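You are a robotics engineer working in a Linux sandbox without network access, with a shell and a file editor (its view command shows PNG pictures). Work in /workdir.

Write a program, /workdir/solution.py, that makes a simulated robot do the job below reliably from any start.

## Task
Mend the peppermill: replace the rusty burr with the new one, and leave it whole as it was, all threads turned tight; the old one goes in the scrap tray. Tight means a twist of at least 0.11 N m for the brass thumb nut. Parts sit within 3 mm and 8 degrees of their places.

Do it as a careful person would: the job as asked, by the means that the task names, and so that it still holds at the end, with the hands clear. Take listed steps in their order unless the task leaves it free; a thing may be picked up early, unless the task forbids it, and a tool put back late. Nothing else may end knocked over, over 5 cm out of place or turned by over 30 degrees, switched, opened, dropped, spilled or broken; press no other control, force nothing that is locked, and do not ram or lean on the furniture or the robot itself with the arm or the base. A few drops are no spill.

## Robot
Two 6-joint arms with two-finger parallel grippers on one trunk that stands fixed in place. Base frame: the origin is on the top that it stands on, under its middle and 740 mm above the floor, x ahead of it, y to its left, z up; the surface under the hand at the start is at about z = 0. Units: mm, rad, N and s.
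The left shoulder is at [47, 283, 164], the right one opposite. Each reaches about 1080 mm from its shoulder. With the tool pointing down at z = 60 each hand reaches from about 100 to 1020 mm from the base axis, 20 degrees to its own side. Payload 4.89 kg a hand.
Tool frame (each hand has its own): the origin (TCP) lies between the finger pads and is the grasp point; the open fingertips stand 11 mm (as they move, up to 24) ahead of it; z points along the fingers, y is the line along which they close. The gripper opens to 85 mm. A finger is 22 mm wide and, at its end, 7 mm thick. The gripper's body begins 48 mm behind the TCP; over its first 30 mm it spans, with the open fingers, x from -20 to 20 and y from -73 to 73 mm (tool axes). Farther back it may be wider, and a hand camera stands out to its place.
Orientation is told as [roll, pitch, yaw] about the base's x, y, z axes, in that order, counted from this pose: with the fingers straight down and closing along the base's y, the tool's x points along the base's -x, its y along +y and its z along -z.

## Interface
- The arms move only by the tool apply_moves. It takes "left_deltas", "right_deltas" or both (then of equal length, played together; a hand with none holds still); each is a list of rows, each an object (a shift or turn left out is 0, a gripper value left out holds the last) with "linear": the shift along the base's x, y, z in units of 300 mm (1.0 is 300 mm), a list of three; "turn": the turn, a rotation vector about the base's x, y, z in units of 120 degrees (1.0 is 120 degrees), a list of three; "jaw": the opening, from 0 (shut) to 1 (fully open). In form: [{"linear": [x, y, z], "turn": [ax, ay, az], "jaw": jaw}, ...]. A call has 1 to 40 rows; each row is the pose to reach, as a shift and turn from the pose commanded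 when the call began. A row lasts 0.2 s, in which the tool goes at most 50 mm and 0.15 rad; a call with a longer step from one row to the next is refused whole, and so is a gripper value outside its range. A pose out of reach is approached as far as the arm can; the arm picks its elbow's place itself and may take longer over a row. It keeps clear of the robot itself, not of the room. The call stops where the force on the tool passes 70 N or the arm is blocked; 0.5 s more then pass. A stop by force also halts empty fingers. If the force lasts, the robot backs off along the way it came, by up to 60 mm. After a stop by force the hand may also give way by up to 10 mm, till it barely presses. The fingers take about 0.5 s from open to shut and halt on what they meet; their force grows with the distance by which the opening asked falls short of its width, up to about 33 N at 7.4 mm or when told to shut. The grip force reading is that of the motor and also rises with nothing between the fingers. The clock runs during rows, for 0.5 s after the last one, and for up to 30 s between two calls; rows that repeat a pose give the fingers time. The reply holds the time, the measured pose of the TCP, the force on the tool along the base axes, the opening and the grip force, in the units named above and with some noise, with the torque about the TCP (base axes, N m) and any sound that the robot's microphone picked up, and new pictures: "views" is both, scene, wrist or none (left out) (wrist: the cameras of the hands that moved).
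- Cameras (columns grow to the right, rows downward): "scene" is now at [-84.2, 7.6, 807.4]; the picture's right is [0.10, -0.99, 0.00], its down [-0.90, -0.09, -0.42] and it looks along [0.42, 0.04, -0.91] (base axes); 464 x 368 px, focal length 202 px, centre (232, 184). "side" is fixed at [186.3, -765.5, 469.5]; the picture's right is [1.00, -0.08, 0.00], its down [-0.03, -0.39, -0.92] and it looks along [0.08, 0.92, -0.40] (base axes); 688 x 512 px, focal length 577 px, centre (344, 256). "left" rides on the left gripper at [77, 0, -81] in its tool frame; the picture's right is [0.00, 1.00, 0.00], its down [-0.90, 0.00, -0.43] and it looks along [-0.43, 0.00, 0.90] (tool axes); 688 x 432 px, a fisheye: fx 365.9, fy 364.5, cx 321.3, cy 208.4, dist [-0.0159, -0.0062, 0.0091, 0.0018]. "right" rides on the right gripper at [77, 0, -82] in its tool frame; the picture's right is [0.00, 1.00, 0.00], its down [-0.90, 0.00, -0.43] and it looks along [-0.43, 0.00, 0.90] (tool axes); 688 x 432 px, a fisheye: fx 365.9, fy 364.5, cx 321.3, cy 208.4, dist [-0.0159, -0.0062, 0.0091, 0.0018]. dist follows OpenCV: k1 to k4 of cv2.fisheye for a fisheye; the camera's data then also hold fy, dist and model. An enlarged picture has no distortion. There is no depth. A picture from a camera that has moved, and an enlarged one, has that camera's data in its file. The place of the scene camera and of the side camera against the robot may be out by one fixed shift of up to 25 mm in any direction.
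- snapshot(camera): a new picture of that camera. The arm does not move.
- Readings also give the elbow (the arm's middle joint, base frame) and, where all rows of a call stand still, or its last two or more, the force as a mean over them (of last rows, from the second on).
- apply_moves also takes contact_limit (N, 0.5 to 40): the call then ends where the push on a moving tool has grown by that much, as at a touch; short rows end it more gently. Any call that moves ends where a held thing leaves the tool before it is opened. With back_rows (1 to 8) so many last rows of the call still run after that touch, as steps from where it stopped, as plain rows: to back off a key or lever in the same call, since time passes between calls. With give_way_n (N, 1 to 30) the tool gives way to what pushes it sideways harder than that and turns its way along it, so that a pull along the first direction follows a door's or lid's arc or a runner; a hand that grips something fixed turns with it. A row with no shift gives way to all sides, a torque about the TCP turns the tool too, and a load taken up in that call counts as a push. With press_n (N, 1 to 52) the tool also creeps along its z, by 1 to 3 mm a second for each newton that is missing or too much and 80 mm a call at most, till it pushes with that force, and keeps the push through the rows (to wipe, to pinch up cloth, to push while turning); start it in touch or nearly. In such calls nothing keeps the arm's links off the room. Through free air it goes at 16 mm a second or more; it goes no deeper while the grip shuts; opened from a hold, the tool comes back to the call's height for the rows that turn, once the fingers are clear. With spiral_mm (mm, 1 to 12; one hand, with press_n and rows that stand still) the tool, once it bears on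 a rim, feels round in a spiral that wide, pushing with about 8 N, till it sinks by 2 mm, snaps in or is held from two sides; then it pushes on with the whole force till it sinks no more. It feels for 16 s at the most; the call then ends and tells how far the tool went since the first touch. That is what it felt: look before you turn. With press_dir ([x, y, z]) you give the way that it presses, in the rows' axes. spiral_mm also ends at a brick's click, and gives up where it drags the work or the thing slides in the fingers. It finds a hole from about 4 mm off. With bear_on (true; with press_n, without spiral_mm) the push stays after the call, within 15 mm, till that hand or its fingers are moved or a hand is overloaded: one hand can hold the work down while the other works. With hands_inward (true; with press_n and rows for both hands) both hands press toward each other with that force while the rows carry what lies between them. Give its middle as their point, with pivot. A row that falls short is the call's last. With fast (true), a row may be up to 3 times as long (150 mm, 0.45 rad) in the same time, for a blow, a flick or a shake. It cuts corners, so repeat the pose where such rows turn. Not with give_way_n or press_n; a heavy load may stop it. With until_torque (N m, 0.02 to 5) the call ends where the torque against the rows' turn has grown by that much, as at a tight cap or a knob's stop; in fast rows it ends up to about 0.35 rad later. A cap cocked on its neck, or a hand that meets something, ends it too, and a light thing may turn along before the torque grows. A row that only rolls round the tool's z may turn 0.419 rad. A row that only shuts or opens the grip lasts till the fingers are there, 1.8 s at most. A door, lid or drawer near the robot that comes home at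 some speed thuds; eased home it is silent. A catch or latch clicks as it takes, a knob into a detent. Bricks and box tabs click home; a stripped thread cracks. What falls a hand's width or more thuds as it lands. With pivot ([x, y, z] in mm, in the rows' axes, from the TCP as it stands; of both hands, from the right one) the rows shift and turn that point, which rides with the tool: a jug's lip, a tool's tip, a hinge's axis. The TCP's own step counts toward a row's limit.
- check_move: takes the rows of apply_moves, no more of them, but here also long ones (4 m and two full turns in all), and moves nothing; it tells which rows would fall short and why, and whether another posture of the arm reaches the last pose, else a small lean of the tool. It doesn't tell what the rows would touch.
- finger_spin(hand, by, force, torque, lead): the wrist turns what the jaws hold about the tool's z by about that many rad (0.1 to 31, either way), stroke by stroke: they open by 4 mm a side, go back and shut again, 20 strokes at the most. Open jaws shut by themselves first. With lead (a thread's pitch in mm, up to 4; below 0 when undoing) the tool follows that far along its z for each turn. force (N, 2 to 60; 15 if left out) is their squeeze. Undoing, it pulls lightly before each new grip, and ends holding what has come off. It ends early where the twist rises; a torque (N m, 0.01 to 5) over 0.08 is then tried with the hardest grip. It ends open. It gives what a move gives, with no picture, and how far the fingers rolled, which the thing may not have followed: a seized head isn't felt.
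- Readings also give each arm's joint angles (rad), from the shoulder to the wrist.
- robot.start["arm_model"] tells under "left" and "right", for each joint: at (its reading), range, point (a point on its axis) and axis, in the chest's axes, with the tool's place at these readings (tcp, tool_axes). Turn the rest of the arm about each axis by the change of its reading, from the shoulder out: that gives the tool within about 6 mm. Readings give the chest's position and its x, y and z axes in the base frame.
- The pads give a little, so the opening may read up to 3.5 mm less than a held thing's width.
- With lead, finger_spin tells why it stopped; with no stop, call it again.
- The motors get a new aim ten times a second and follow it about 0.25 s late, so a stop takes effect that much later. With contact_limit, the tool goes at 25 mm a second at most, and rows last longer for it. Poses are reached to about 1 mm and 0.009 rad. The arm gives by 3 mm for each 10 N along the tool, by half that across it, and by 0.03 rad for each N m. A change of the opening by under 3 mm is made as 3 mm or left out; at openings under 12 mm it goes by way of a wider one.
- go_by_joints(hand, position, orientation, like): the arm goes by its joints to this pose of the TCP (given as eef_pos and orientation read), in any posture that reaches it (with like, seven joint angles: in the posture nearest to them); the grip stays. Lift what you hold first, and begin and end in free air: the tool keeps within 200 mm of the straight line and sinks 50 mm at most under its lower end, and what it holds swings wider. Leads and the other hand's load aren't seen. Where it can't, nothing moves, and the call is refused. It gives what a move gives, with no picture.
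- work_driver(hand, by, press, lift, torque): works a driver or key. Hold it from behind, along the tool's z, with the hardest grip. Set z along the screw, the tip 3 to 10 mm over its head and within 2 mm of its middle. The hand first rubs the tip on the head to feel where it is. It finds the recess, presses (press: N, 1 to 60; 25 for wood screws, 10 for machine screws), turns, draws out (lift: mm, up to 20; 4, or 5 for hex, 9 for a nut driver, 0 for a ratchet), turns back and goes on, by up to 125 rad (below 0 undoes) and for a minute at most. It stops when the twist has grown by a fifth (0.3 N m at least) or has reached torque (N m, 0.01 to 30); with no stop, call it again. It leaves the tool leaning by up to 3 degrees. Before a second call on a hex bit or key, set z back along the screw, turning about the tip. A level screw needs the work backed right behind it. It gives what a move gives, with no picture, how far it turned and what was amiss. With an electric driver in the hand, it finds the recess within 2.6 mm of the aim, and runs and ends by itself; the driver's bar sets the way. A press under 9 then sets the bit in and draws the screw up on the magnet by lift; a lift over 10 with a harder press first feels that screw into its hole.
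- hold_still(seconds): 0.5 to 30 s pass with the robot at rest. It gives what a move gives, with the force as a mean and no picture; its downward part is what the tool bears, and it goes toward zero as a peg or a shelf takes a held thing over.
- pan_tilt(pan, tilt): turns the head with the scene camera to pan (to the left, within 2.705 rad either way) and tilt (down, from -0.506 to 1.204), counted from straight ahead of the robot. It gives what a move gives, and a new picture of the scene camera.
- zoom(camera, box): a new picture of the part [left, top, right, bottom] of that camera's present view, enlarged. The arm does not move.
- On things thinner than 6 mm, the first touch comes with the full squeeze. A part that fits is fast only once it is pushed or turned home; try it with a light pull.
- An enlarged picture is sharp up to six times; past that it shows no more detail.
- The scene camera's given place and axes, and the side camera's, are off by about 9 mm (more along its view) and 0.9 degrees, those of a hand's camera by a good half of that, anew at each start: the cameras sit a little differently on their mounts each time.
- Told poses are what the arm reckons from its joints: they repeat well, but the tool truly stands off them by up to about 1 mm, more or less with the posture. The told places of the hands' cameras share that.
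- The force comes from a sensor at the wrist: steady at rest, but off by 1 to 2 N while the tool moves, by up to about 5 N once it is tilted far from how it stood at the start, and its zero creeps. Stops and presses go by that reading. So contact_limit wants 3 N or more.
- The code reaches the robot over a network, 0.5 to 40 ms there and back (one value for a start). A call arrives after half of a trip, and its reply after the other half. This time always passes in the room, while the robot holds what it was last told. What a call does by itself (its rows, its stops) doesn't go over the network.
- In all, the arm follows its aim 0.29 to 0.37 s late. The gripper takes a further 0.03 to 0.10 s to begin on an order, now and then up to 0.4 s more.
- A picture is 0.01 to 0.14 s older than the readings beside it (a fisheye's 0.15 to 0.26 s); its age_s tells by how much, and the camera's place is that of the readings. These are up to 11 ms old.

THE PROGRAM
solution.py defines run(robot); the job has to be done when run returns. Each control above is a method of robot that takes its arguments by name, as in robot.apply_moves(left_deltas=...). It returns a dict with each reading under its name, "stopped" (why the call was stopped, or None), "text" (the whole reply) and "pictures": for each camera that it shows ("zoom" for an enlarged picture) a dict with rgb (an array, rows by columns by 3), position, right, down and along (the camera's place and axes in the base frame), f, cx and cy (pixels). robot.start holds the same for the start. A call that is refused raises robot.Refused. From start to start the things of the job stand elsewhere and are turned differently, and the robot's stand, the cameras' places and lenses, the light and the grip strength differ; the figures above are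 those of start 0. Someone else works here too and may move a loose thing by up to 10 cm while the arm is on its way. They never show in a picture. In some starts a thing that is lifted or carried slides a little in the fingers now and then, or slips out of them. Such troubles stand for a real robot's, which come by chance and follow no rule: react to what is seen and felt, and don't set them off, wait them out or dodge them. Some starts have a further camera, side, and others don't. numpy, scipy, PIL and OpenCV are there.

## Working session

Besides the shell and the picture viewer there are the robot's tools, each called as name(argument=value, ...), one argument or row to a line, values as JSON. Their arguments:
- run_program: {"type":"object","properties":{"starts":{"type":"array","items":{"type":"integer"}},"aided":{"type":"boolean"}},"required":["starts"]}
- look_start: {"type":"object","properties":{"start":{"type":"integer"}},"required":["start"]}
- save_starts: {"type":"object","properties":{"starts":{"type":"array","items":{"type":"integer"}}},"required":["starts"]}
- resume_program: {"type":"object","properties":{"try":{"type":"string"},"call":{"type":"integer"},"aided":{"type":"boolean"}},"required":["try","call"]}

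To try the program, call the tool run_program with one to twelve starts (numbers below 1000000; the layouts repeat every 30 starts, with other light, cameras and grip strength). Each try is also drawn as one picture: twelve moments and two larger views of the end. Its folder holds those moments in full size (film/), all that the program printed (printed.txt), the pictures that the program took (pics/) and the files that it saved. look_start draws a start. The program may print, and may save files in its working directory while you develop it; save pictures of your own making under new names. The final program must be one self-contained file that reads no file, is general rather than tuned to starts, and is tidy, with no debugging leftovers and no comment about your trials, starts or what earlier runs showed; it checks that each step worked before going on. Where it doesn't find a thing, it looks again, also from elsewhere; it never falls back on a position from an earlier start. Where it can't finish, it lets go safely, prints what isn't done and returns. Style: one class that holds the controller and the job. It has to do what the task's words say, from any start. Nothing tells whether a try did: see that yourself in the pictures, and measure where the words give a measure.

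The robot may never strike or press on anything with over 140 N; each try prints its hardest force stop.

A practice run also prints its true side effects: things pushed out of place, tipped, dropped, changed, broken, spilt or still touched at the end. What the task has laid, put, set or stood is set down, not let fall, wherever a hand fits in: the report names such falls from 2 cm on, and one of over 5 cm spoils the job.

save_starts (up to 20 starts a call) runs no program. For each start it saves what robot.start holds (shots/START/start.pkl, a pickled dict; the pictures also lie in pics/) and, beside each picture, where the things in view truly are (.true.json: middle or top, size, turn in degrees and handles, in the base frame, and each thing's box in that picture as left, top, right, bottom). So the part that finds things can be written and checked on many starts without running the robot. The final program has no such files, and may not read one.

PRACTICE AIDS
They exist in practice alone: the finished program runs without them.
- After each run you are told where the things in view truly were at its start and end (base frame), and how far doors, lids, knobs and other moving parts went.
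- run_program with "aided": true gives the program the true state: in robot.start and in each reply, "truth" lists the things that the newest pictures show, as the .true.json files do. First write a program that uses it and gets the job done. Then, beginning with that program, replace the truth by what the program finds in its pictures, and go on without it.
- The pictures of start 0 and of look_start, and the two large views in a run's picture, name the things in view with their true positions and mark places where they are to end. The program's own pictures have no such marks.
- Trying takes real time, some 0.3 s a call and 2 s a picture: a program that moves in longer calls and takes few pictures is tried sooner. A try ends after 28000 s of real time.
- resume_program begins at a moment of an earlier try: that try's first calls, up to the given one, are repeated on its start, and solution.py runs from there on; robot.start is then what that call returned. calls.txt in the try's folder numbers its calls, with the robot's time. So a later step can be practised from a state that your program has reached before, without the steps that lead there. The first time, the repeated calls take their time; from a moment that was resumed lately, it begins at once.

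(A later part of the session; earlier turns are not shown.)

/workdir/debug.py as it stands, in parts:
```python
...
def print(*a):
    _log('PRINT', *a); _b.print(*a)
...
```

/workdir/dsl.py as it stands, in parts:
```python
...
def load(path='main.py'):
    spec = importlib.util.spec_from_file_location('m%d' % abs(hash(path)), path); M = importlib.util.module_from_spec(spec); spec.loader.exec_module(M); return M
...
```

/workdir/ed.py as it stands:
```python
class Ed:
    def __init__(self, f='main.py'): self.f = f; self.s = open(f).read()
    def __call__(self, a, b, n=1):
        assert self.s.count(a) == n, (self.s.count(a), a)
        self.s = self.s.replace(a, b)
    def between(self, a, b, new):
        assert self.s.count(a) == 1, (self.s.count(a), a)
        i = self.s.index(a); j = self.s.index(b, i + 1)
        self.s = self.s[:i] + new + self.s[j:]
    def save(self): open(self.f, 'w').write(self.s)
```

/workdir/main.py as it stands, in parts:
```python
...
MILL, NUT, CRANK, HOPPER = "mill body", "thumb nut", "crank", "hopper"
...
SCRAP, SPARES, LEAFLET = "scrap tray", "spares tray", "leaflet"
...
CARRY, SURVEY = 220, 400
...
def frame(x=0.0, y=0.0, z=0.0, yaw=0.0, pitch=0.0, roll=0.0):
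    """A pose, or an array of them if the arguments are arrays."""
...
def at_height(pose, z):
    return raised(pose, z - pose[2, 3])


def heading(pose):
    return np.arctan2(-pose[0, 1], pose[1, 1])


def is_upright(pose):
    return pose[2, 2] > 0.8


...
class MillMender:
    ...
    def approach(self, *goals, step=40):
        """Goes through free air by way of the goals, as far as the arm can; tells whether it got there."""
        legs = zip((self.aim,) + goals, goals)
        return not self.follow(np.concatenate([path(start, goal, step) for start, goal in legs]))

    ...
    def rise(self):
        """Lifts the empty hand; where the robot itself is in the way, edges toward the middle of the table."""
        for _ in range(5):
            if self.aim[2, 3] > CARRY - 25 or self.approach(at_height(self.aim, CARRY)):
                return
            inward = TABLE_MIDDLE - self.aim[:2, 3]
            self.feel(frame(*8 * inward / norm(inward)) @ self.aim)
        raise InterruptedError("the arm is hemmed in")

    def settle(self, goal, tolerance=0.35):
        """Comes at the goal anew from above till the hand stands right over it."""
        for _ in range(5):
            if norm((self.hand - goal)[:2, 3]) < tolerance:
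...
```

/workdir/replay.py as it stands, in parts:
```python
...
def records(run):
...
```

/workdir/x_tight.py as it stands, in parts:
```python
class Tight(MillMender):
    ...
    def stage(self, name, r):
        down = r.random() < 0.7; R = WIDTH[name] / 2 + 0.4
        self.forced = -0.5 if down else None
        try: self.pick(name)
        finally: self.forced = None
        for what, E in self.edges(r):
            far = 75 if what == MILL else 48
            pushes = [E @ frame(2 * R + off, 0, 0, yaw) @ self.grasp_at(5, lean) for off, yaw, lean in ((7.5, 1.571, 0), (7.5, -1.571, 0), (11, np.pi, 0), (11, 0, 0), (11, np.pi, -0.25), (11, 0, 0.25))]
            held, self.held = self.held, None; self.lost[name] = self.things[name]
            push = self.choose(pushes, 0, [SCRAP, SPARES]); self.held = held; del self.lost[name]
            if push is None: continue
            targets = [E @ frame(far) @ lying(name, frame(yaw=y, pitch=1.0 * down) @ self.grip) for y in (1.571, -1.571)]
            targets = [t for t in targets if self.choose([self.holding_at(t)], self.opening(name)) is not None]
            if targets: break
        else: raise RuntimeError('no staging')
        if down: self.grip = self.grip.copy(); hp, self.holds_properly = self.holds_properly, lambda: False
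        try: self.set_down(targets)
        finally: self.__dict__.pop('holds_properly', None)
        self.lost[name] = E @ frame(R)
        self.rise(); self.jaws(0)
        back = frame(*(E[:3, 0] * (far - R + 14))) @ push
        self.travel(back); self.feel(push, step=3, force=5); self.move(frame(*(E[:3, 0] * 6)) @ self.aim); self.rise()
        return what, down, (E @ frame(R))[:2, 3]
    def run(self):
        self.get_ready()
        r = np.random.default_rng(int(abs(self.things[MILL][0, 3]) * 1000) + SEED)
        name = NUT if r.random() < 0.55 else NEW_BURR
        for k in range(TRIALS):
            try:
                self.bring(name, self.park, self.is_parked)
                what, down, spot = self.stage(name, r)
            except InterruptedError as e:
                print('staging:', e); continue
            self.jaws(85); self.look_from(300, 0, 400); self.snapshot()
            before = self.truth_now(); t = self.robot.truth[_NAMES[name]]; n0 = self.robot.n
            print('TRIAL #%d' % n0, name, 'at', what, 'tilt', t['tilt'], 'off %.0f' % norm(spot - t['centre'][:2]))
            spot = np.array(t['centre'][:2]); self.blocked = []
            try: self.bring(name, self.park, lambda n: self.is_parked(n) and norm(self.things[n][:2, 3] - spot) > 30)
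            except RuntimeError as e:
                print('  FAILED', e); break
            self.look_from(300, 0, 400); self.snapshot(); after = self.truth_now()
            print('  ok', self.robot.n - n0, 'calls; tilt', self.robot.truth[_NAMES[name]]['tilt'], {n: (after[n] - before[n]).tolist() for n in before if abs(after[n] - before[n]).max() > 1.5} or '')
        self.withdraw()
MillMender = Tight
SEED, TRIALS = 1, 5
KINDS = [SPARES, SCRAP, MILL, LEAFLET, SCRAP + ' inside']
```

```bash
cd /workdir && sed -n '292,312p' runs/062_start2/log.txt | cut -c1-260; python3 - <<'EOF'
import replay
R=replay.records('062_start2')
for i in list(range(69,74))+list(range(153,164)):
    n,kw,r=R[i]
    print(i,n,kw,r.get('right_eef_pos'),r.get('right_orientation'),r.get('right_joint angles'),r.get('stopped'),r['text'][-120:].replace('\n','|'))
EOF
```

```text
>set_down #131 [(256.5 53.9 15.3 | -80.6 74.4 75.4)]
  choose (228.8 41.8 26.6 | -156.3 57.3 -0.0)
  .135 t200 {'contact_limit': 6} [229.3, 41.9, 76.6] [0.002, 1.0, -2.726] F [-2.3, -0.2, -1.8] Mz -0.15 gap 31.7  
  >measure_grip #135
    match pic#137 new burr [(256.6 53.9 65.5 | -81.4 74.2 74.5), 0.625]
  <measure_grip True cpu 0.4 grip (-6.7 -0.0 -31.2 | 17.1 27.4 8.2) TRUTH#137 new burr [245.0, 48.0] yaw 115.0 tilt 86 z [45.0, 89.0] | est (256.6 53.9 65.5 | -81.4 74.2 74.5) err [11.6, 5.9]
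  .138 t203 {'contact_limit': 6} [229.3, 42.0, 33.6] [0.002, 1.0, -2.726] F [-2.3, -0.8, -1.2] Mz -0.08 gap 31.7  
  .139 t205 {'contact_limit': 3} [229.7, 42.2, 26.0] [0.0, 1.005, -2.728] F [-2.8, -0.3, -1.7] Mz -0.15 gap 31.7  
  >let_go #139 0.000
    .140 t206  [229.8, 42.1, 26.9] [0.0, 1.005, -2.728] F [-2.7, -0.9, -1.3] Mz -0.09 gap 48.0  
.143 t210  [199.2, 28.2, 220.7] [0.002, 1.004, -2.726] F [-2.6, -0.9, -1.2] Mz -0.11 gap 0.0  
PRINT staging: the arm did not get where it was sent
>bring #144 new burr park is_parked
  >search #144 new burr
    .145 t213  [200.0, 30.5, 220.5] [0.003, 0.981, -2.852] F [-1.9, -0.5, -0.9] Mz -0.08 gap 85.2  
  <search RAISED InterruptedError('the arm did not get where it was sent')
  PRINT the arm did not get where it was sent; trying again
  >search #146 new burr
    .147 t215  [200.1, 29.8, 220.5] [0.002, 0.974, -2.862] F [-2.2, -0.7, -1.2] Mz -0.06 gap 85.2  
  <search RAISED InterruptedError('the arm did not get where it was sent')
  PRINT the arm did not get where it was sent; trying again
69 apply_moves {} [312.6, 384.0, 219.4] [0.002, -0.01, 3.002] [1.105, 0.942, 0.0, 0.506, 1.442, 1.562, -1.899] None head pan, tilt: [0.079, 1.14]
70 apply_moves {} [312.6, 383.9, 219.8] [0.004, -0.01, 3.002] [1.105, 0.942, 0.0, 0.503, 1.44, 1.562, -1.899] None head pan, tilt: [0.079, 1.14]
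71 apply_moves {} [316.0, 413.6, 220.2] [-0.005, 0.002, 3.011] [1.119, 1.182, 0.0, 0.033, 1.22, 1.571, -1.892] None head pan, tilt: [0.079, 1.14]
72 apply_moves {} [315.7, 413.9, 219.7] [-0.004, -0.002, 3.01] [1.119, 1.189, 0.0, 0.021, 1.213, 1.567, -1.894] None head pan, tilt: [0.079, 1.14]
73 apply_moves {} [306.9, 352.8, 289.7] [0.0, -0.009, 1.094] [1.096, 0.833, 0.0, 0.532, 1.374, 1.571, 0.0] None head pan, tilt: [0.079, 1.14]
153 apply_moves {} [200.1, 29.8, 220.5] [0.002, 0.974, -2.862] [1.36, 0.065, 0.0, 2.334, 3.002, 2.389, -2.328] None head pan, tilt: [0.079, 1.14]
154 apply_moves {} [200.1, 29.8, 220.5] [0.002, 0.974, -2.862] [1.36, 0.065, 0.0, 2.334, 3.002, 2.389, -2.328] None head pan, tilt: [0.079, 1.14]
155 apply_moves {} [200.1, 29.8, 220.5] [0.002, 0.974, -2.862] [1.36, 0.065, 0.0, 2.334, 3.002, 2.389, -2.328] None head pan, tilt: [0.079, 1.14]
156 apply_moves {} [200.1, 29.8, 220.5] [0.002, 0.974, -2.862] [1.36, 0.065, 0.0, 2.334, 3.002, 2.389, -2.328] None head pan, tilt: [0.079, 1.14]
157 apply_moves {} [200.1, 29.8, 220.5] [0.002, 0.974, -2.862] [1.36, 0.065, 0.0, 2.334, 3.002, 2.389, -2.328] None head pan, tilt: [0.079, 1.14]
158 apply_moves {} [200.1, 29.8, 220.5] [0.002, 0.974, -2.862] [1.36, 0.065, 0.0, 2.334, 3.002, 2.389, -2.328] None head pan, tilt: [0.079, 1.14]
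159 apply_moves {} [200.1, 29.8, 220.5] [0.002, 0.974, -2.862] [1.36, 0.065, 0.0, 2.334, 3.002, 2.389, -2.328] None head pan, tilt: [0.079, 1.14]
160 apply_moves {} [200.1, 29.8, 220.5] [0.002, 0.974, -2.862] [1.36, 0.065, 0.0, 2.334, 3.002, 2.389, -2.328] None head pan, tilt: [0.079, 1.14]
161 apply_moves {} [200.1, 29.8, 220.5] [0.002, 0.974, -2.862] [1.36, 0.065, 0.0, 2.334, 3.002, 2.389, -2.328] None head pan, tilt: [0.079, 1.14]
162 apply_moves {} [200.1, 29.8, 220.5] [0.002, 0.974, -2.862] [1.36, 0.065, 0.0, 2.334, 3.002, 2.389, -2.328] None head pan, tilt: [0.079, 1.14]
163 apply_moves {} [200.1, 29.8, 220.5] [0.002, 0.974, -2.862] [1.36, 0.065, 0.0, 2.334, 3.002, 2.389, -2.328] None head pan, tilt: [0.079, 1.14]
```

```bash
cd /workdir && cat > e64.py <<'EOF'
from ed import Ed
rep=Ed()
rep('''self.approach(at_height(self.aim, CARRY)):
                return
''','''self.approach(at_height(self.aim, CARRY)):
                break
''')
rep('''        raise InterruptedError("the arm is hemmed in")
''','''        else:
            raise InterruptedError("the arm is hemmed in")
        if not is_upright(self.aim):  # turning at so great a lean can run the wrist into its stop
            self.approach(frame(*self.aim[:3, 3], heading(self.aim)))
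''')
rep.save()
rep=Ed('x_tight.py')
rep('''        else: raise RuntimeError('no staging')''','''        else: raise InterruptedError('no staging')''')
rep('''far = 75 if what == MILL else 48''','''far = 75 if what == MILL else 48 if 'inside' in what else 58''')
rep('''r.random() < 0.55''','''r.random() < 0.45''')
rep('''SEED, TRIALS = 1, 5
KINDS = [SPARES, SCRAP, MILL, LEAFLET, SCRAP + ' inside']''','''SEED, TRIALS = 2, 5
KINDS = [SPARES, SCRAP, LEAFLET, SCRAP + ' inside']''')
rep.save()
EOF
PYTHONPATH=. python3 e64.py && awk 'length > 120' main.py; cat main.py debug.py x_tight.py > solution.py && python3 -c "import solution" && echo ok
```

```text
ok
```

run_program(
  starts=[4,16,18,11,23,12],
  aided=true,
)

```text
start 4: the program ran to its end; ended at 1161 s after 692 calls; force stops 0; side effects: none; picture: runs/063_start4/film.png
truly, at the start (base frame, mm): peppermill body middle [362.0, -202.0, 69.0], turned -114.0 degrees; new burr middle [302.0, -407.0, 19.0], turned -102.0 degrees; brass hopper middle [362.0, -202.0, 89.0], turned -114.0 degrees; mill crank middle [349.0, -230.0, 130.0], turned -114.0 degrees; brass thumb nut middle [362.0, -202.0, 137.0], turned -114.0 degrees; rusty burr middle [362.0, -202.0, 79.0], turned -114.0 degrees; mill scrap top [364.0, 186.0, 4.0], turned -62.0 degrees; peppermill leaflet middle [567.0, -105.0, 133.0], turned -90.0 degrees; blue spares tray middle [302.0, -407.0, 6.0], turned -102.0 degrees; scrap tray middle [364.0, 186.0, 11.0], turned -62.0 degrees
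truly, at the end (base frame, mm): peppermill body middle [361.0, -203.0, 69.0], turned -114.0 degrees; new burr middle [295.0, -402.0, 19.0], turned -101.0 degrees; brass hopper middle [362.0, -203.0, 89.0], turned -114.0 degrees; mill crank middle [348.0, -231.0, 128.0], turned -114.0 degrees; brass thumb nut middle [250.0, 0.0, 10.0], turned 4.0 degrees; rusty burr middle [362.0, -203.0, 79.0], turned -114.0 degrees; mill scrap top [364.0, 185.0, 4.0], turned -62.0 degrees; peppermill leaflet middle [567.0, -105.0, 133.0], turned -90.0 degrees; scrap tray middle [364.0, 185.0, 11.0], turned -62.0 degrees
TRIAL #174 thumb nut at spares tray tilt 90 off 4
  ok 90 calls; tilt 0 
TRIAL #316 thumb nut at spares tray tilt 90 off 4
  ok 93 calls; tilt 0 
TRIAL #448 thumb nut at scrap tray inside tilt 0 off 5
  ok 38 calls; tilt 0 
TRIAL #523 thumb nut at spares tray tilt 0 off 4
  ok 39 calls; tilt 0 
TRIAL #607 thumb nut at spares tray tilt 90 off 4
  ok 83 calls; tilt 0

start 16: the program ran to its end; ended at 604 s after 375 calls; force stops 0; side effects: none; picture: runs/063_start16/film.png
truly, at the start (base frame, mm): peppermill body middle [280.0, -9.0, 69.0], turned -51.0 degrees; new burr middle [380.0, -233.0, 19.0], turned -61.0 degrees; brass hopper middle [280.0, -9.0, 89.0], turned -51.0 degrees; mill crank middle [299.0, -33.0, 130.0], turned -51.0 degrees; brass thumb nut middle [280.0, -9.0, 137.0], turned -51.0 degrees; rusty burr middle [280.0, -9.0, 79.0], turned -51.0 degrees; mill scrap top [340.0, 219.0, 4.0], turned -67.0 degrees; peppermill leaflet middle [603.0, -122.0, 133.0], turned -88.0 degrees; scrap tray middle [340.0, 219.0, 11.0], turned -67.0 degrees; blue spares tray middle [380.0, -233.0, 6.0], turned -61.0 degrees
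truly, at the end (base frame, mm): peppermill body middle [280.0, -9.0, 69.0], turned -51.0 degrees; new burr middle [270.0, -297.0, 16.0], turned 30.0 degrees; brass hopper middle [280.0, -9.0, 89.0], turned -51.0 degrees; mill crank middle [299.0, -33.0, 130.0], turned -51.0 degrees; brass thumb nut middle [280.0, -9.0, 137.0], turned -51.0 degrees; rusty burr middle [280.0, -9.0, 79.0], turned -51.0 degrees; mill scrap top [338.0, 218.0, 4.0], turned -66.0 degrees; blue spares tray middle [379.0, -233.0, 6.0], turned -61.0 degrees
staging: the hand was stopped on its way down
TRIAL #179 new burr at scrap tray tilt 0 off 4
  ok 43 calls; tilt 0 
staging: the new burr is not where it was
TRIAL #283 new burr at scrap tray tilt 0 off 5
  ok 43 calls; tilt 0 
staging: the hand was stopped on its way down

start 18: the program ran to its end; ended at 880 s after 517 calls; force stops 0; side effects: none; picture: runs/063_start18/film.png
truly, at the start (base frame, mm): peppermill body middle [393.0, -78.0, 69.0], turned -121.0 degrees; new burr middle [336.0, -405.0, 19.0], turned -74.0 degrees; brass hopper middle [393.0, -78.0, 89.0], turned -121.0 degrees; mill crank middle [378.0, -105.0, 130.0], turned -121.0 degrees; brass thumb nut middle [393.0, -78.0, 137.0], turned -121.0 degrees; rusty burr middle [393.0, -78.0, 79.0], turned -121.0 degrees; mill scrap top [258.0, 121.0, 4.0], turned -98.0 degrees; peppermill leaflet middle [577.0, -108.0, 133.0], turned -91.0 degrees; blue spares tray middle [336.0, -405.0, 6.0], turned -74.0 degrees; scrap tray middle [258.0, 121.0, 11.0], turned -98.0 degrees
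truly, at the end (base frame, mm): peppermill body middle [393.0, -78.0, 69.0], turned -121.0 degrees; new burr middle [344.0, -259.0, 14.0], turned -49.0 degrees; brass hopper middle [393.0, -78.0, 89.0], turned -121.0 degrees; mill crank middle [378.0, -105.0, 130.0], turned -121.0 degrees; brass thumb nut middle [393.0, -78.0, 137.0], turned -121.0 degrees; rusty burr middle [393.0, -78.0, 79.0], turned -121.0 degrees; mill scrap top [254.0, 121.0, 4.0], turned -98.0 degrees; blue spares tray middle [336.0, -405.0, 6.0], turned -74.0 degrees; peppermill leaflet middle [577.0, -108.0, 133.0], turned -91.0 degrees
TRIAL #70 new burr at leaflet tilt 90 off 2
the new burr slipped out of the fingers; trying again
  ok 153 calls; tilt 0 
TRIAL #260 new burr at scrap tray inside tilt 0 off 5
  ok 44 calls; tilt 0 
staging: the new burr slipped out of the fingers
staging: the new burr slipped out of the fingers
staging: the new burr slipped out of the fingers

start 11: the program ran to its end; ended at 1086 s after 680 calls; force stops 0; side effects: none; picture: runs/063_start11/film.png
truly, at the start (base frame, mm): peppermill body middle [464.0, -109.0, 69.0], turned -94.0 degrees; new burr middle [376.0, -336.0, 19.0], turned -64.0 degrees; brass hopper middle [464.0, -109.0, 89.0], turned -94.0 degrees; mill crank middle [462.0, -139.0, 130.0], turned -94.0 degrees; brass thumb nut middle [464.0, -109.0, 137.0], turned -94.0 degrees; rusty burr middle [464.0, -109.0, 79.0], turned -94.0 degrees; mill scrap top [423.0, 323.0, 4.0], turned -51.0 degrees; peppermill leaflet middle [630.0, 0.0, 133.0], turned -90.0 degrees; scrap tray middle [423.0, 323.0, 11.0], turned -51.0 degrees; blue spares tray middle [376.0, -336.0, 6.0], turned -64.0 degrees
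truly, at the end (base frame, mm): peppermill body middle [464.0, -109.0, 69.0], turned -94.0 degrees; new burr middle [372.0, -327.0, 19.0], turned -63.0 degrees; brass hopper middle [464.0, -109.0, 89.0], turned -94.0 degrees; mill crank middle [462.0, -140.0, 128.0], turned -94.0 degrees; brass thumb nut middle [250.0, -110.0, 10.0], turned 23.0 degrees; rusty burr middle [464.0, -109.0, 79.0], turned -94.0 degrees; mill scrap top [421.0, 321.0, 4.0], turned -51.0 degrees
TRIAL #133 thumb nut at scrap tray inside tilt 0 off 4
  ok 38 calls; tilt 0 
staging: the arm did not get where it was sent
TRIAL #279 thumb nut at spares tray tilt 90 off 4
  ok 85 calls; tilt 0 
TRIAL #417 thumb nut at spares tray tilt 90 off 4
  ok 85 calls; tilt 0 
TRIAL #587 thumb nut at spares tray tilt 90 off 4
  ok 91 calls; tilt 0

start 23: the program ran to its end; ended at 256 s after 283 calls; force stops 0; side effects: none; picture: runs/063_start23/film.png
truly, at the start (base frame, mm): peppermill body middle [301.0, -27.0, 69.0], turned -82.0 degrees; new burr middle [284.0, -292.0, 19.0], turned -73.0 degrees; brass hopper middle [301.0, -27.0, 89.0], turned -82.0 degrees; mill crank middle [305.0, -57.0, 130.0], turned -82.0 degrees; brass thumb nut middle [301.0, -27.0, 137.0], turned -82.0 degrees; rusty burr middle [301.0, -27.0, 79.0], turned -82.0 degrees; mill scrap top [332.0, 259.0, 4.0], turned -65.0 degrees; peppermill leaflet middle [489.0, -90.0, 133.0], turned -88.0 degrees; scrap tray middle [332.0, 259.0, 11.0], turned -65.0 degrees; blue spares tray middle [284.0, -292.0, 6.0], turned -73.0 degrees
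truly, at the end (base frame, mm): peppermill body middle [301.0, -27.0, 69.0], turned -82.0 degrees; new burr middle [230.0, 121.0, 14.0], turned -75.0 degrees; brass hopper middle [301.0, -27.0, 89.0], turned -82.0 degrees; mill crank middle [305.0, -57.0, 130.0], turned -82.0 degrees; brass thumb nut middle [301.0, -27.0, 137.0], turned -82.0 degrees; rusty burr middle [301.0, -27.0, 79.0], turned -82.0 degrees; mill scrap top [332.0, 259.0, 4.0], turned -65.0 degrees; scrap tray middle [332.0, 259.0, 11.0], turned -65.0 degrees; peppermill leaflet middle [489.0, -90.0, 133.0], turned -88.0 degrees
staging: no staging
staging: the new burr slipped out of the fingers
staging: no staging
staging: no staging
staging: no staging

start 12: the program ran to its end; ended at 1321 s after 863 calls; force stops 0; side effects: none; picture: runs/063_start12/film.png
truly, at the start (base frame, mm): peppermill body middle [395.0, 34.0, 69.0], turned -134.0 degrees; new burr middle [304.0, -289.0, 19.0], turned -96.0 degrees; brass hopper middle [395.0, 34.0, 89.0], turned -134.0 degrees; mill crank middle [374.0, 11.0, 130.0], turned -134.0 degrees; brass thumb nut middle [395.0, 34.0, 137.0], turned -134.0 degrees; rusty burr middle [395.0, 34.0, 79.0], turned -134.0 degrees; mill scrap top [304.0, 317.0, 4.0], turned -84.0 degrees; peppermill leaflet middle [601.0, 4.0, 133.0], turned -85.0 degrees; blue spares tray middle [304.0, -289.0, 6.0], turned -96.0 degrees; scrap tray middle [304.0, 317.0, 11.0], turned -84.0 degrees
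truly, at the end (base frame, mm): peppermill body middle [396.0, 33.0, 69.0], turned -134.0 degrees; new burr middle [288.0, -288.0, 19.0], turned -94.0 degrees; brass hopper middle [396.0, 33.0, 89.0], turned -134.0 degrees; mill crank middle [374.0, 11.0, 128.0], turned -134.0 degrees; brass thumb nut middle [240.0, -101.0, 10.0], turned 48.0 degrees; rusty burr middle [396.0, 33.0, 79.0], turned -134.0 degrees; mill scrap top [304.0, 317.0, 4.0], turned -84.0 degrees; peppermill leaflet middle [601.0, 4.0, 133.0], turned -85.0 degrees
TRIAL #164 thumb nut at spares tray tilt 90 off 2
  ok 87 calls; tilt 0 
TRIAL #307 thumb nut at spares tray tilt 90 off 3
  ok 86 calls; tilt 0 
TRIAL #445 thumb nut at spares tray tilt 90 off 4
  ok 91 calls; tilt 0 
TRIAL #612 thumb nut at spares tray tilt 90 off 4
  ok 86 calls; tilt 0 
TRIAL #775 thumb nut at spares tray tilt 90 off 1
  ok 86 calls; tilt 0
```

```bash
cd /workdir && cp main.py solution.py && cp main.py v/main_v11.py && awk 'length > 120' solution.py; python3 -c "import solution" && grep -n "truth\|open(\|_log" solution.py; md5sum solution.py; diff v/main_v10.py solution.py | grep -c '^[<>]'
```

```text
5fa012be0b3b2185823e815db1f5e497  solution.py
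57
```

run_program(
  starts=[210,211,212,213,214,215,216,217,218,219,220,221],
)

```text
start 210: the program ran to its end; ended at 794 s after 497 calls; force stops 0; side effects: none; picture: runs/064_start210/film.png
truly, at the start (base frame, mm): peppermill body middle [276.0, 10.0, 69.0], turned -76.0 degrees; new burr middle [212.0, -262.0, 19.0], turned -77.0 degrees; brass hopper middle [276.0, 10.0, 89.0], turned -76.0 degrees; mill crank middle [283.0, -19.0, 130.0], turned -76.0 degrees; brass thumb nut middle [276.0, 10.0, 137.0], turned -76.0 degrees; rusty burr middle [276.0, 10.0, 79.0], turned -76.0 degrees; mill scrap top [253.0, 302.0, 4.0], turned -76.0 degrees; peppermill leaflet middle [461.0, 65.0, 133.0], turned -88.0 degrees
truly, at the end (base frame, mm): peppermill body middle [276.0, 10.0, 69.0], turned -76.0 degrees; new burr middle [276.0, 10.0, 79.0], turned -77.0 degrees; brass hopper middle [277.0, 10.0, 89.0], turned -76.0 degrees; mill crank middle [284.0, -20.0, 130.0], turned -76.0 degrees; brass thumb nut middle [276.0, 10.0, 136.0], turned -69.0 degrees; rusty burr middle [255.0, 303.0, 18.0], turned -77.0 degrees; mill scrap top [253.0, 302.0, 4.0], turned -76.0 degrees; peppermill leaflet middle [461.0, 65.0, 133.0], turned -88.0 degrees; blue spares tray middle [212.0, -262.0, 6.0], turned -77.0 degrees; scrap tray middle [253.0, 302.0, 11.0], turned -76.0 degrees
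the crank slipped out of the fingers; trying again
The mill is mended.

start 211: the program ran to its end; ended at 634 s after 397 calls; force stops 0; side effects: none; picture: runs/064_start211/film.png
truly, at the start (base frame, mm): peppermill body middle [424.0, 99.0, 69.0], turned -37.0 degrees; new burr middle [320.0, -334.0, 19.0], turned -105.0 degrees; brass hopper middle [424.0, 99.0, 89.0], turned -37.0 degrees; mill crank middle [448.0, 81.0, 130.0], turned -37.0 degrees; brass thumb nut middle [424.0, 99.0, 137.0], turned -37.0 degrees; rusty burr middle [424.0, 99.0, 79.0], turned -37.0 degrees; mill scrap top [483.0, 291.0, 4.0], turned -70.0 degrees; peppermill leaflet middle [619.0, -12.0, 133.0], turned -89.0 degrees; scrap tray middle [483.0, 291.0, 11.0], turned -70.0 degrees
truly, at the end (base frame, mm): peppermill body middle [424.0, 100.0, 69.0], turned -37.0 degrees; new burr middle [424.0, 100.0, 79.0], turned -37.0 degrees; brass hopper middle [424.0, 100.0, 89.0], turned -37.0 degrees; mill crank middle [449.0, 82.0, 130.0], turned -37.0 degrees; brass thumb nut middle [424.0, 100.0, 136.0], turned 12.0 degrees; rusty burr middle [484.0, 292.0, 18.0], turned -77.0 degrees; mill scrap top [483.0, 291.0, 4.0], turned -70.0 degrees; peppermill leaflet middle [619.0, -12.0, 133.0], turned -89.0 degrees; scrap tray middle [483.0, 291.0, 11.0], turned -70.0 degrees
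the hopper slipped out of the fingers; trying again
The mill is mended.

start 212: the program ran to its end; ended at 621 s after 383 calls; force stops 0; side effects: none; picture: runs/064_start212/film.png
truly, at the start (base frame, mm): peppermill body middle [302.0, -63.0, 69.0], turned -67.0 degrees; new burr middle [186.0, -277.0, 19.0], turned -96.0 degrees; brass hopper middle [302.0, -63.0, 89.0], turned -67.0 degrees; mill crank middle [314.0, -91.0, 130.0], turned -67.0 degrees; brass thumb nut middle [302.0, -63.0, 137.0], turned -67.0 degrees; rusty burr middle [302.0, -63.0, 79.0], turned -67.0 degrees; mill scrap top [284.0, 282.0, 4.0], turned -98.0 degrees; peppermill leaflet middle [480.0, 50.0, 133.0], turned -90.0 degrees; scrap tray middle [284.0, 282.0, 11.0], turned -98.0 degrees
truly, at the end (base frame, mm): peppermill body middle [302.0, -63.0, 69.0], turned -66.0 degrees; new burr middle [302.0, -62.0, 79.0], turned -66.0 degrees; brass hopper middle [302.0, -62.0, 89.0], turned -67.0 degrees; mill crank middle [314.0, -90.0, 130.0], turned -67.0 degrees; brass thumb nut middle [302.0, -63.0, 136.0], turned -25.0 degrees; rusty burr middle [284.0, 282.0, 18.0], turned -77.0 degrees; mill scrap top [284.0, 282.0, 4.0], turned -98.0 degrees; peppermill leaflet middle [480.0, 50.0, 133.0], turned -90.0 degrees; blue spares tray middle [186.0, -277.0, 6.0], turned -96.0 degrees; scrap tray middle [284.0, 282.0, 11.0], turned -98.0 degrees
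the thumb nut slipped out of the fingers; trying again
The mill is mended.

start 213: the program ran to its end; ended at 585 s after 382 calls; force stops 0; side effects: none; picture: runs/064_start213/film.png
truly, at the start (base frame, mm): peppermill body middle [233.0, -52.0, 69.0], turned -124.0 degrees; new burr middle [142.0, -248.0, 19.0], turned -80.0 degrees; brass hopper middle [233.0, -52.0, 89.0], turned -124.0 degrees; mill crank middle [217.0, -77.0, 130.0], turned -124.0 degrees; brass thumb nut middle [233.0, -52.0, 137.0], turned -124.0 degrees; rusty burr middle [233.0, -52.0, 79.0], turned -124.0 degrees; mill scrap top [218.0, 284.0, 4.0], turned -119.0 degrees; peppermill leaflet middle [454.0, 140.0, 133.0], turned -84.0 degrees
truly, at the end (base frame, mm): peppermill body middle [233.0, -52.0, 69.0], turned -124.0 degrees; new burr middle [233.0, -52.0, 79.0], turned -124.0 degrees; brass hopper middle [234.0, -52.0, 89.0], turned -124.0 degrees; mill crank middle [217.0, -77.0, 130.0], turned -124.0 degrees; brass thumb nut middle [233.0, -52.0, 136.0], turned -163.0 degrees; rusty burr middle [218.0, 285.0, 18.0], turned -77.0 degrees; mill scrap top [218.0, 284.0, 4.0], turned -119.0 degrees; peppermill leaflet middle [454.0, 140.0, 133.0], turned -84.0 degrees; blue spares tray middle [142.0, -248.0, 6.0], turned -80.0 degrees; scrap tray middle [218.0, 284.0, 11.0], turned -119.0 degrees
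The mill is mended.

start 214: the program ran to its end; ended at 638 s after 428 calls; force stops 0; side effects: none; picture: runs/064_start214/film.png
truly, at the start (base frame, mm): peppermill body middle [362.0, -202.0, 69.0], turned -114.0 degrees; new burr middle [302.0, -407.0, 19.0], turned -102.0 degrees; brass hopper middle [362.0, -202.0, 89.0], turned -114.0 degrees; mill crank middle [349.0, -230.0, 130.0], turned -114.0 degrees; brass thumb nut middle [362.0, -202.0, 137.0], turned -114.0 degrees; rusty burr middle [362.0, -202.0, 79.0], turned -114.0 degrees; mill scrap top [364.0, 186.0, 4.0], turned -62.0 degrees; peppermill leaflet middle [567.0, -105.0, 133.0], turned -90.0 degrees; blue spares tray middle [302.0, -407.0, 6.0], turned -102.0 degrees; scrap tray middle [364.0, 186.0, 11.0], turned -62.0 degrees
truly, at the end (base frame, mm): peppermill body middle [360.0, -201.0, 69.0], turned -113.0 degrees; new burr middle [360.0, -201.0, 79.0], turned -113.0 degrees; brass hopper middle [360.0, -201.0, 89.0], turned -113.0 degrees; mill crank middle [347.0, -229.0, 130.0], turned -116.0 degrees; brass thumb nut middle [360.0, -201.0, 136.0], turned -169.0 degrees; rusty burr middle [363.0, 187.0, 18.0], turned -77.0 degrees; mill scrap top [364.0, 186.0, 4.0], turned -62.0 degrees; peppermill leaflet middle [567.0, -105.0, 133.0], turned -90.0 degrees; blue spares tray middle [303.0, -407.0, 6.0], turned -102.0 degrees
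The mill is mended.

start 215: the program ran to its end; ended at 579 s after 385 calls; force stops 0; side effects: none; picture: runs/064_start215/film.png
truly, at the start (base frame, mm): peppermill body middle [211.0, 100.0, 69.0], turned -94.0 degrees; new burr middle [230.0, -177.0, 19.0], turned -114.0 degrees; brass hopper middle [211.0, 100.0, 89.0], turned -94.0 degrees; mill crank middle [209.0, 69.0, 130.0], turned -94.0 degrees; brass thumb nut middle [211.0, 100.0, 137.0], turned -94.0 degrees; rusty burr middle [211.0, 100.0, 79.0], turned -94.0 degrees; mill scrap top [222.0, 345.0, 4.0], turned -113.0 degrees; peppermill leaflet middle [445.0, 56.0, 133.0], turned -86.0 degrees; scrap tray middle [222.0, 345.0, 11.0], turned -113.0 degrees
truly, at the end (base frame, mm): peppermill body middle [211.0, 100.0, 69.0], turned -94.0 degrees; new burr middle [211.0, 99.0, 79.0], turned -93.0 degrees; brass hopper middle [212.0, 99.0, 89.0], turned -94.0 degrees; mill crank middle [208.0, 69.0, 130.0], turned -97.0 degrees; brass thumb nut middle [211.0, 100.0, 136.0], turned -115.0 degrees; rusty burr middle [223.0, 346.0, 18.0], turned -77.0 degrees; mill scrap top [222.0, 345.0, 4.0], turned -113.0 degrees; peppermill leaflet middle [445.0, 56.0, 133.0], turned -86.0 degrees; scrap tray middle [222.0, 345.0, 11.0], turned -113.0 degrees; blue spares tray middle [230.0, -177.0, 6.0], turned -114.0 degrees
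The mill is mended.

start 216: the program ran to its end; ended at 648 s after 417 calls; force stops 0; side effects: none; picture: runs/064_start216/film.png
truly, at the start (base frame, mm): peppermill body middle [264.0, -86.0, 69.0], turned -91.0 degrees; new burr middle [199.0, -269.0, 19.0], turned -101.0 degrees; brass hopper middle [264.0, -86.0, 89.0], turned -91.0 degrees; mill crank middle [264.0, -116.0, 130.0], turned -91.0 degrees; brass thumb nut middle [264.0, -86.0, 137.0], turned -91.0 degrees; rusty burr middle [264.0, -86.0, 79.0], turned -91.0 degrees; mill scrap top [278.0, 380.0, 4.0], turned -53.0 degrees; peppermill leaflet middle [504.0, 171.0, 133.0], turned -91.0 degrees
truly, at the end (base frame, mm): peppermill body middle [264.0, -87.0, 69.0], turned -93.0 degrees; new burr middle [264.0, -87.0, 79.0], turned -93.0 degrees; brass hopper middle [264.0, -87.0, 89.0], turned -94.0 degrees; mill crank middle [261.0, -117.0, 130.0], turned -96.0 degrees; brass thumb nut middle [264.0, -87.0, 136.0], turned -87.0 degrees; rusty burr middle [279.0, 381.0, 18.0], turned -77.0 degrees; mill scrap top [278.0, 380.0, 4.0], turned -53.0 degrees; blue spares tray middle [199.0, -269.0, 6.0], turned -101.0 degrees; peppermill leaflet middle [504.0, 171.0, 133.0], turned -91.0 degrees
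the thumb nut is not where it was; trying again
The mill is mended.

start 217: the program ran to its end; ended at 629 s after 460 calls; force stops 0; side effects: none; picture: runs/064_start217/film.png
truly, at the start (base frame, mm): peppermill body middle [296.0, -23.0, 69.0], turned -52.0 degrees; new burr middle [246.0, -329.0, 19.0], turned -65.0 degrees; brass hopper middle [296.0, -23.0, 89.0], turned -52.0 degrees; mill crank middle [315.0, -47.0, 130.0], turned -52.0 degrees; brass thumb nut middle [296.0, -23.0, 137.0], turned -52.0 degrees; rusty burr middle [296.0, -23.0, 79.0], turned -52.0 degrees; mill scrap top [262.0, 328.0, 4.0], turned -123.0 degrees; peppermill leaflet middle [493.0, -78.0, 133.0], turned -90.0 degrees; blue spares tray middle [246.0, -329.0, 6.0], turned -65.0 degrees
truly, at the end (base frame, mm): peppermill body middle [296.0, -24.0, 69.0], turned -52.0 degrees; new burr middle [296.0, -24.0, 79.0], turned -52.0 degrees; brass hopper middle [296.0, -24.0, 89.0], turned -52.0 degrees; mill crank middle [129.0, -79.0, 11.0], turned -32.0 degrees; brass thumb nut middle [200.0, 100.0, 10.0], turned -5.0 degrees; rusty burr middle [262.0, 327.0, 18.0], turned -77.0 degrees; mill scrap top [262.0, 328.0, 4.0], turned -123.0 degrees; blue spares tray middle [246.0, -329.0, 6.0], turned -65.0 degrees; peppermill leaflet middle [493.0, -78.0, 133.0], turned -90.0 degrees; scrap tray middle [262.0, 328.0, 11.0], turned -123.0 degrees
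the crank slipped out of the fingers; trying again
the arm is hemmed in; trying again
the arm is hemmed in; trying again
the arm is hemmed in; trying again
the arm is hemmed in; trying again
the arm is hemmed in; trying again
the arm is hemmed in; trying again
the arm is hemmed in; trying again
the arm is hemmed in; trying again
the arm is hemmed in; trying again
the arm is hemmed in; trying again
the arm is hemmed in; trying again
the arm is hemmed in; trying again
the arm is hemmed in; trying again
the arm is hemmed in; trying again
Stopped: the crank could not be brought to its place. Not done: fit the crank, fit the thumb nut, tighten the thumb nut.
The hand is not clear: the arm is hemmed in.

start 218: the program ran to its end; ended at 629 s after 402 calls; force stops 0; side effects: none; picture: runs/064_start218/film.png
truly, at the start (base frame, mm): peppermill body middle [296.0, 33.0, 69.0], turned -118.0 degrees; new burr middle [275.0, -259.0, 19.0], turned -120.0 degrees; brass hopper middle [296.0, 33.0, 89.0], turned -118.0 degrees; mill crank middle [281.0, 6.0, 130.0], turned -118.0 degrees; brass thumb nut middle [296.0, 33.0, 137.0], turned -118.0 degrees; rusty burr middle [296.0, 33.0, 79.0], turned -118.0 degrees; mill scrap top [204.0, 304.0, 4.0], turned -126.0 degrees; peppermill leaflet middle [521.0, 33.0, 133.0], turned -88.0 degrees; blue spares tray middle [275.0, -259.0, 6.0], turned -120.0 degrees
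truly, at the end (base frame, mm): peppermill body middle [296.0, 33.0, 69.0], turned -117.0 degrees; new burr middle [295.0, 34.0, 79.0], turned -118.0 degrees; brass hopper middle [296.0, 33.0, 89.0], turned -118.0 degrees; mill crank middle [280.0, 7.0, 130.0], turned -121.0 degrees; brass thumb nut middle [296.0, 33.0, 136.0], turned -155.0 degrees; rusty burr middle [204.0, 305.0, 18.0], turned -8.0 degrees; mill scrap top [204.0, 304.0, 4.0], turned -126.0 degrees; peppermill leaflet middle [521.0, 33.0, 133.0], turned -88.0 degrees; scrap tray middle [204.0, 304.0, 11.0], turned -126.0 degrees; blue spares tray middle [275.0, -259.0, 6.0], turned -120.0 degrees
The mill is mended.

start 219: the program ran to its end; ended at 598 s after 393 calls; force stops 0; side effects: none; picture: runs/064_start219/film.png
truly, at the start (base frame, mm): peppermill body middle [241.0, 90.0, 69.0], turned -102.0 degrees; new burr middle [184.0, -276.0, 19.0], turned -76.0 degrees; brass hopper middle [241.0, 90.0, 89.0], turned -102.0 degrees; mill crank middle [235.0, 60.0, 130.0], turned -102.0 degrees; brass thumb nut middle [241.0, 90.0, 137.0], turned -102.0 degrees; rusty burr middle [241.0, 90.0, 79.0], turned -102.0 degrees; mill scrap top [247.0, 336.0, 4.0], turned -116.0 degrees; peppermill leaflet middle [470.0, 83.0, 133.0], turned -84.0 degrees; scrap tray middle [247.0, 336.0, 11.0], turned -116.0 degrees
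truly, at the end (base frame, mm): peppermill body middle [240.0, 87.0, 69.0], turned -115.0 degrees; new burr middle [240.0, 88.0, 79.0], turned -114.0 degrees; brass hopper middle [240.0, 87.0, 89.0], turned -115.0 degrees; mill crank middle [226.0, 61.0, 130.0], turned -118.0 degrees; brass thumb nut middle [240.0, 87.0, 136.0], turned -142.0 degrees; rusty burr middle [247.0, 336.0, 18.0], turned -77.0 degrees; mill scrap top [247.0, 336.0, 4.0], turned -116.0 degrees; peppermill leaflet middle [470.0, 83.0, 133.0], turned -84.0 degrees; scrap tray middle [247.0, 336.0, 11.0], turned -116.0 degrees
The mill is mended.

start 220: the program ran to its end; ended at 638 s after 416 calls; force stops 0; side effects: none; picture: runs/064_start220/film.png
truly, at the start (base frame, mm): peppermill body middle [268.0, -164.0, 69.0], turned -27.0 degrees; new burr middle [234.0, -333.0, 19.0], turned -103.0 degrees; brass hopper middle [268.0, -164.0, 89.0], turned -27.0 degrees; mill crank middle [295.0, -178.0, 130.0], turned -27.0 degrees; brass thumb nut middle [268.0, -164.0, 137.0], turned -27.0 degrees; rusty burr middle [268.0, -164.0, 79.0], turned -27.0 degrees; mill scrap top [166.0, 167.0, 4.0], turned -72.0 degrees; peppermill leaflet middle [477.0, -104.0, 133.0], turned -89.0 degrees; blue spares tray middle [234.0, -333.0, 6.0], turned -103.0 degrees
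truly, at the end (base frame, mm): peppermill body middle [266.0, -164.0, 69.0], turned -28.0 degrees; new burr middle [267.0, -164.0, 79.0], turned -28.0 degrees; brass hopper middle [266.0, -163.0, 89.0], turned -28.0 degrees; mill crank middle [293.0, -178.0, 130.0], turned -28.0 degrees; brass thumb nut middle [266.0, -164.0, 136.0], turned 50.0 degrees; rusty burr middle [166.0, 166.0, 18.0], turned -77.0 degrees; mill scrap top [166.0, 167.0, 4.0], turned -72.0 degrees; peppermill leaflet middle [477.0, -104.0, 133.0], turned -89.0 degrees; blue spares tray middle [234.0, -333.0, 6.0], turned -103.0 degrees; scrap tray middle [166.0, 167.0, 11.0], turned -72.0 degrees
The mill is mended.

start 221: the program ran to its end; ended at 806 s after 457 calls; force stops 0; side effects: none; picture: runs/064_start221/film.png
truly, at the start (base frame, mm): peppermill body middle [464.0, -109.0, 69.0], turned -94.0 degrees; new burr middle [376.0, -336.0, 19.0], turned -64.0 degrees; brass hopper middle [464.0, -109.0, 89.0], turned -94.0 degrees; mill crank middle [462.0, -139.0, 130.0], turned -94.0 degrees; brass thumb nut middle [464.0, -109.0, 137.0], turned -94.0 degrees; rusty burr middle [464.0, -109.0, 79.0], turned -94.0 degrees; mill scrap top [423.0, 323.0, 4.0], turned -51.0 degrees; peppermill leaflet middle [630.0, 0.0, 133.0], turned -90.0 degrees; blue spares tray middle [376.0, -336.0, 6.0], turned -64.0 degrees; scrap tray middle [423.0, 323.0, 11.0], turned -51.0 degrees
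truly, at the end (base frame, mm): peppermill body middle [465.0, -109.0, 69.0], turned -94.0 degrees; new burr middle [465.0, -108.0, 79.0], turned -95.0 degrees; brass hopper middle [465.0, -108.0, 89.0], turned -94.0 degrees; mill crank middle [463.0, -139.0, 130.0], turned -95.0 degrees; brass thumb nut middle [465.0, -109.0, 136.0], turned 90.0 degrees; rusty burr middle [424.0, 325.0, 18.0], turned -77.0 degrees; mill scrap top [423.0, 323.0, 4.0], turned -51.0 degrees; peppermill leaflet middle [630.0, 0.0, 133.0], turned -90.0 degrees; blue spares tray middle [376.0, -336.0, 6.0], turned -64.0 degrees
the thumb nut slipped out of the fingers; trying again
the crank slipped out of the fingers; trying again
the arm is hemmed in; trying again
The mill is mended.
```

View /workdir/runs/064_start217/film.png

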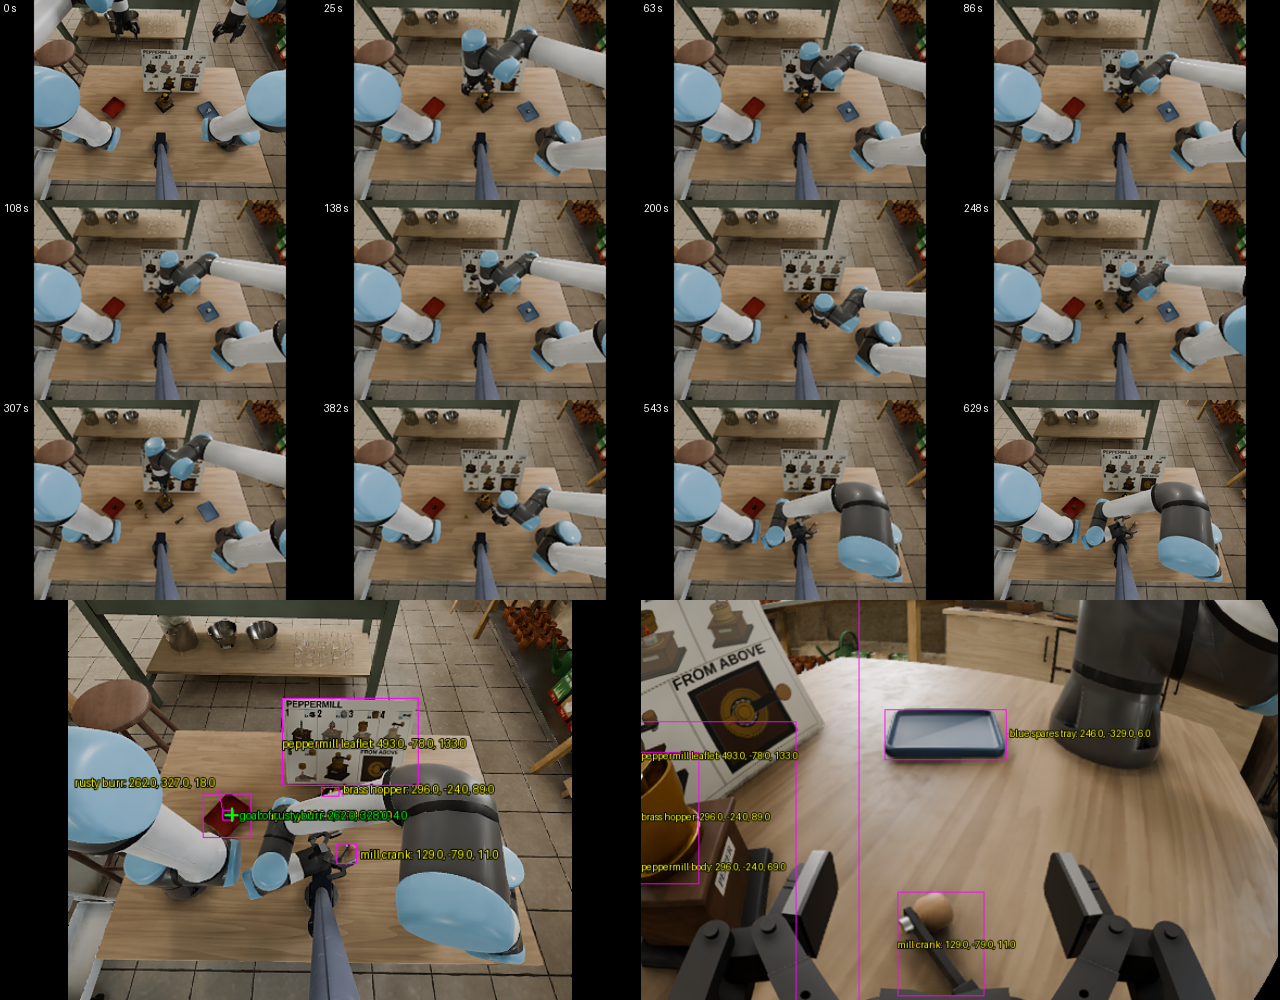

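```bash
cd /workdir && md5sum main.py solution.py && cat > cams.py <<'EOF'
import sys, glob, json, numpy as np
d = 'runs/' + sys.argv[1]; lo, hi = int(sys.argv[2]), int(sys.argv[3])
calls = [l.split() for l in open(d + '/calls.txt') if l[0].isdigit()]
pc = [c for c in calls if c[3] in ('zoom', 'snapshot')]
fs = sorted([f for f in glob.glob(d + '/pics/*.json') if '/000_' not in f and 'true' not in f], key=lambda f: int(f.split('/')[-1].split('_')[0]))
for c, f in zip(pc, fs):
    if not lo <= int(c[0]) <= hi: continue
    j = json.load(open(f)); p, r, dn, a = (np.array(j[k]) for k in ('position', 'right', 'down', 'along'))
    tx = -0.9 * dn - 0.43 * a; tz = -0.43 * dn + 0.9 * a; tcp = p - 77 * tx + 82 * tz
    print(c[0], c[1], f.split('/')[-1][:-5], tcp.round(0), 'yaw %.2f lean %.2f' % (np.arctan2(-r[0], r[1]), np.arcsin(tx[2])))
EOF
python3 cams.py 064_start217 240 999; sed -n 295,345p runs/064_start217/calls.txt | awk '{printf "%s:%s:%s ", $1,$2,substr($4,1,5)}'
```

```text
5fa012be0b3b2185823e815db1f5e497  main.py
5fa012be0b3b2185823e815db1f5e497  solution.py
242 368.1 281_zoom [295. -24. 102.] yaw 2.24 lean 0.00
246 372.4 285_zoom [294. -24. 194.] yaw 2.24 lean 0.00
252 383.0 292_zoom [ 162. -107.   62.] yaw 2.24 lean 0.00
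256 387.7 296_zoom [ 162. -107.   21.] yaw 2.24 lean 0.00
265 399.2 305_right [ 171. -107.  284.] yaw 0.84 lean -0.00
267 417.9 308_zoom [ 171. -107.  284.] yaw 0.84 lean -0.00
272 428.9 313_zoom [184. -87. 114.] yaw 0.85 lean 0.00
279 447.6 321_zoom [156. -68.  65.] yaw -0.61 lean -0.50
283 452.1 325_zoom [156. -68.  25.] yaw -0.61 lean -0.50
291 470.1 334_zoom [ 149. -107.  119.] yaw 2.01 lean 1.34
295:476.7:apply 296:477.7:apply 297:478.5:apply 298:479.6:apply 299:480.4:apply 300:481.4:apply 301:482.2:apply 302:483.3:apply 303:484.1:apply 304:485.1:apply 305:486.0:apply 306:487.0:apply 307:487.8:apply 308:488.7:apply 309:489.7:apply 310:490.5:apply 311:491.6:apply 312:492.4:apply 313:493.4:apply 314:494.2:apply 315:495.3:apply 316:496.1:apply 317:497.1:apply 318:498.0:apply 319:498.8:apply 320:499.8:apply 321:500.7:apply 322:501.7:apply 323:502.5:apply 324:503.6:apply 325:504.4:apply 326:505.4:apply 327:506.3:apply 328:507.3:apply 329:508.1:apply 330:508.9:apply 331:510.0:apply 332:510.8:apply 333:511.8:apply 334:512.7:apply 335:513.7:apply 336:514.5:apply 337:515.6:apply 338:516.4:apply 339:517.4:apply 340:518.3:apply 341:519.1:apply 342:520.1:apply 343:521.0:apply 344:522.0:apply 345:522.8:apply 
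```

```bash
cd /workdir && cat > solution.py <<'EOF'
import numpy as np
def run(robot):
    s = robot.hold_still(seconds=0.5)
    def show(s): print(s['right_eef_pos'], s['right_orientation'], s['right_joint angles'], 'F', s['right_wrist_force'], 'gap', s['right_finger_gap'], s['stopped'], s['text'].split('head pan')[-1][20:300].replace('\n', '|'))
    show(s)
    def row(d, t=(0, 0, 0)): return {'linear': list(np.divide(d, 300)), 'turn': list(np.divide(t, np.radians(120)))}
    yaw = s['right_orientation'][2]; y = np.array([-np.sin(yaw), np.cos(yaw), 0])
    for name, r in (('up', row((0, 0, 30))), ('+x', row((30, 0, 0))), ('-y', row((0, -30, 0))), ('+y', row((0, 30, 0))), ('right', row((0, 0, 0), -0.3 * y)), ('right+up', row((0, 0, 30), -0.3 * y))):
        print(name, robot.check_move(right_deltas=[r])['text'][:260])
    show(robot.apply_moves(right_deltas=[row((0, 0, 30))]))
    show(robot.apply_moves(right_deltas=[row((3 * k, 0, 0)) for k in (1, 2, 3)], contact_limit=4))
    show(robot.apply_moves(right_deltas=[row((0, 0, 0), -0.1 * k * y) for k in (1, 2, 3)]))
    show(robot.apply_moves(right_deltas=[row((0, 0, 30))]))
EOF
sed -n 286,298p runs/064_start217/calls.txt
```

```text
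286 455.8 s check_move
287 460.9 s apply_moves
288 465.1 s apply_moves
289 468.9 s apply_moves
290 470.1 s hold_still
291 470.1 s zoom
292 472.7 s apply_moves
293 474.4 s apply_moves
294 475.4 s apply_moves
295 476.7 s apply_moves
296 477.7 s apply_moves
297 478.5 s apply_moves
298 479.6 s apply_moves
```

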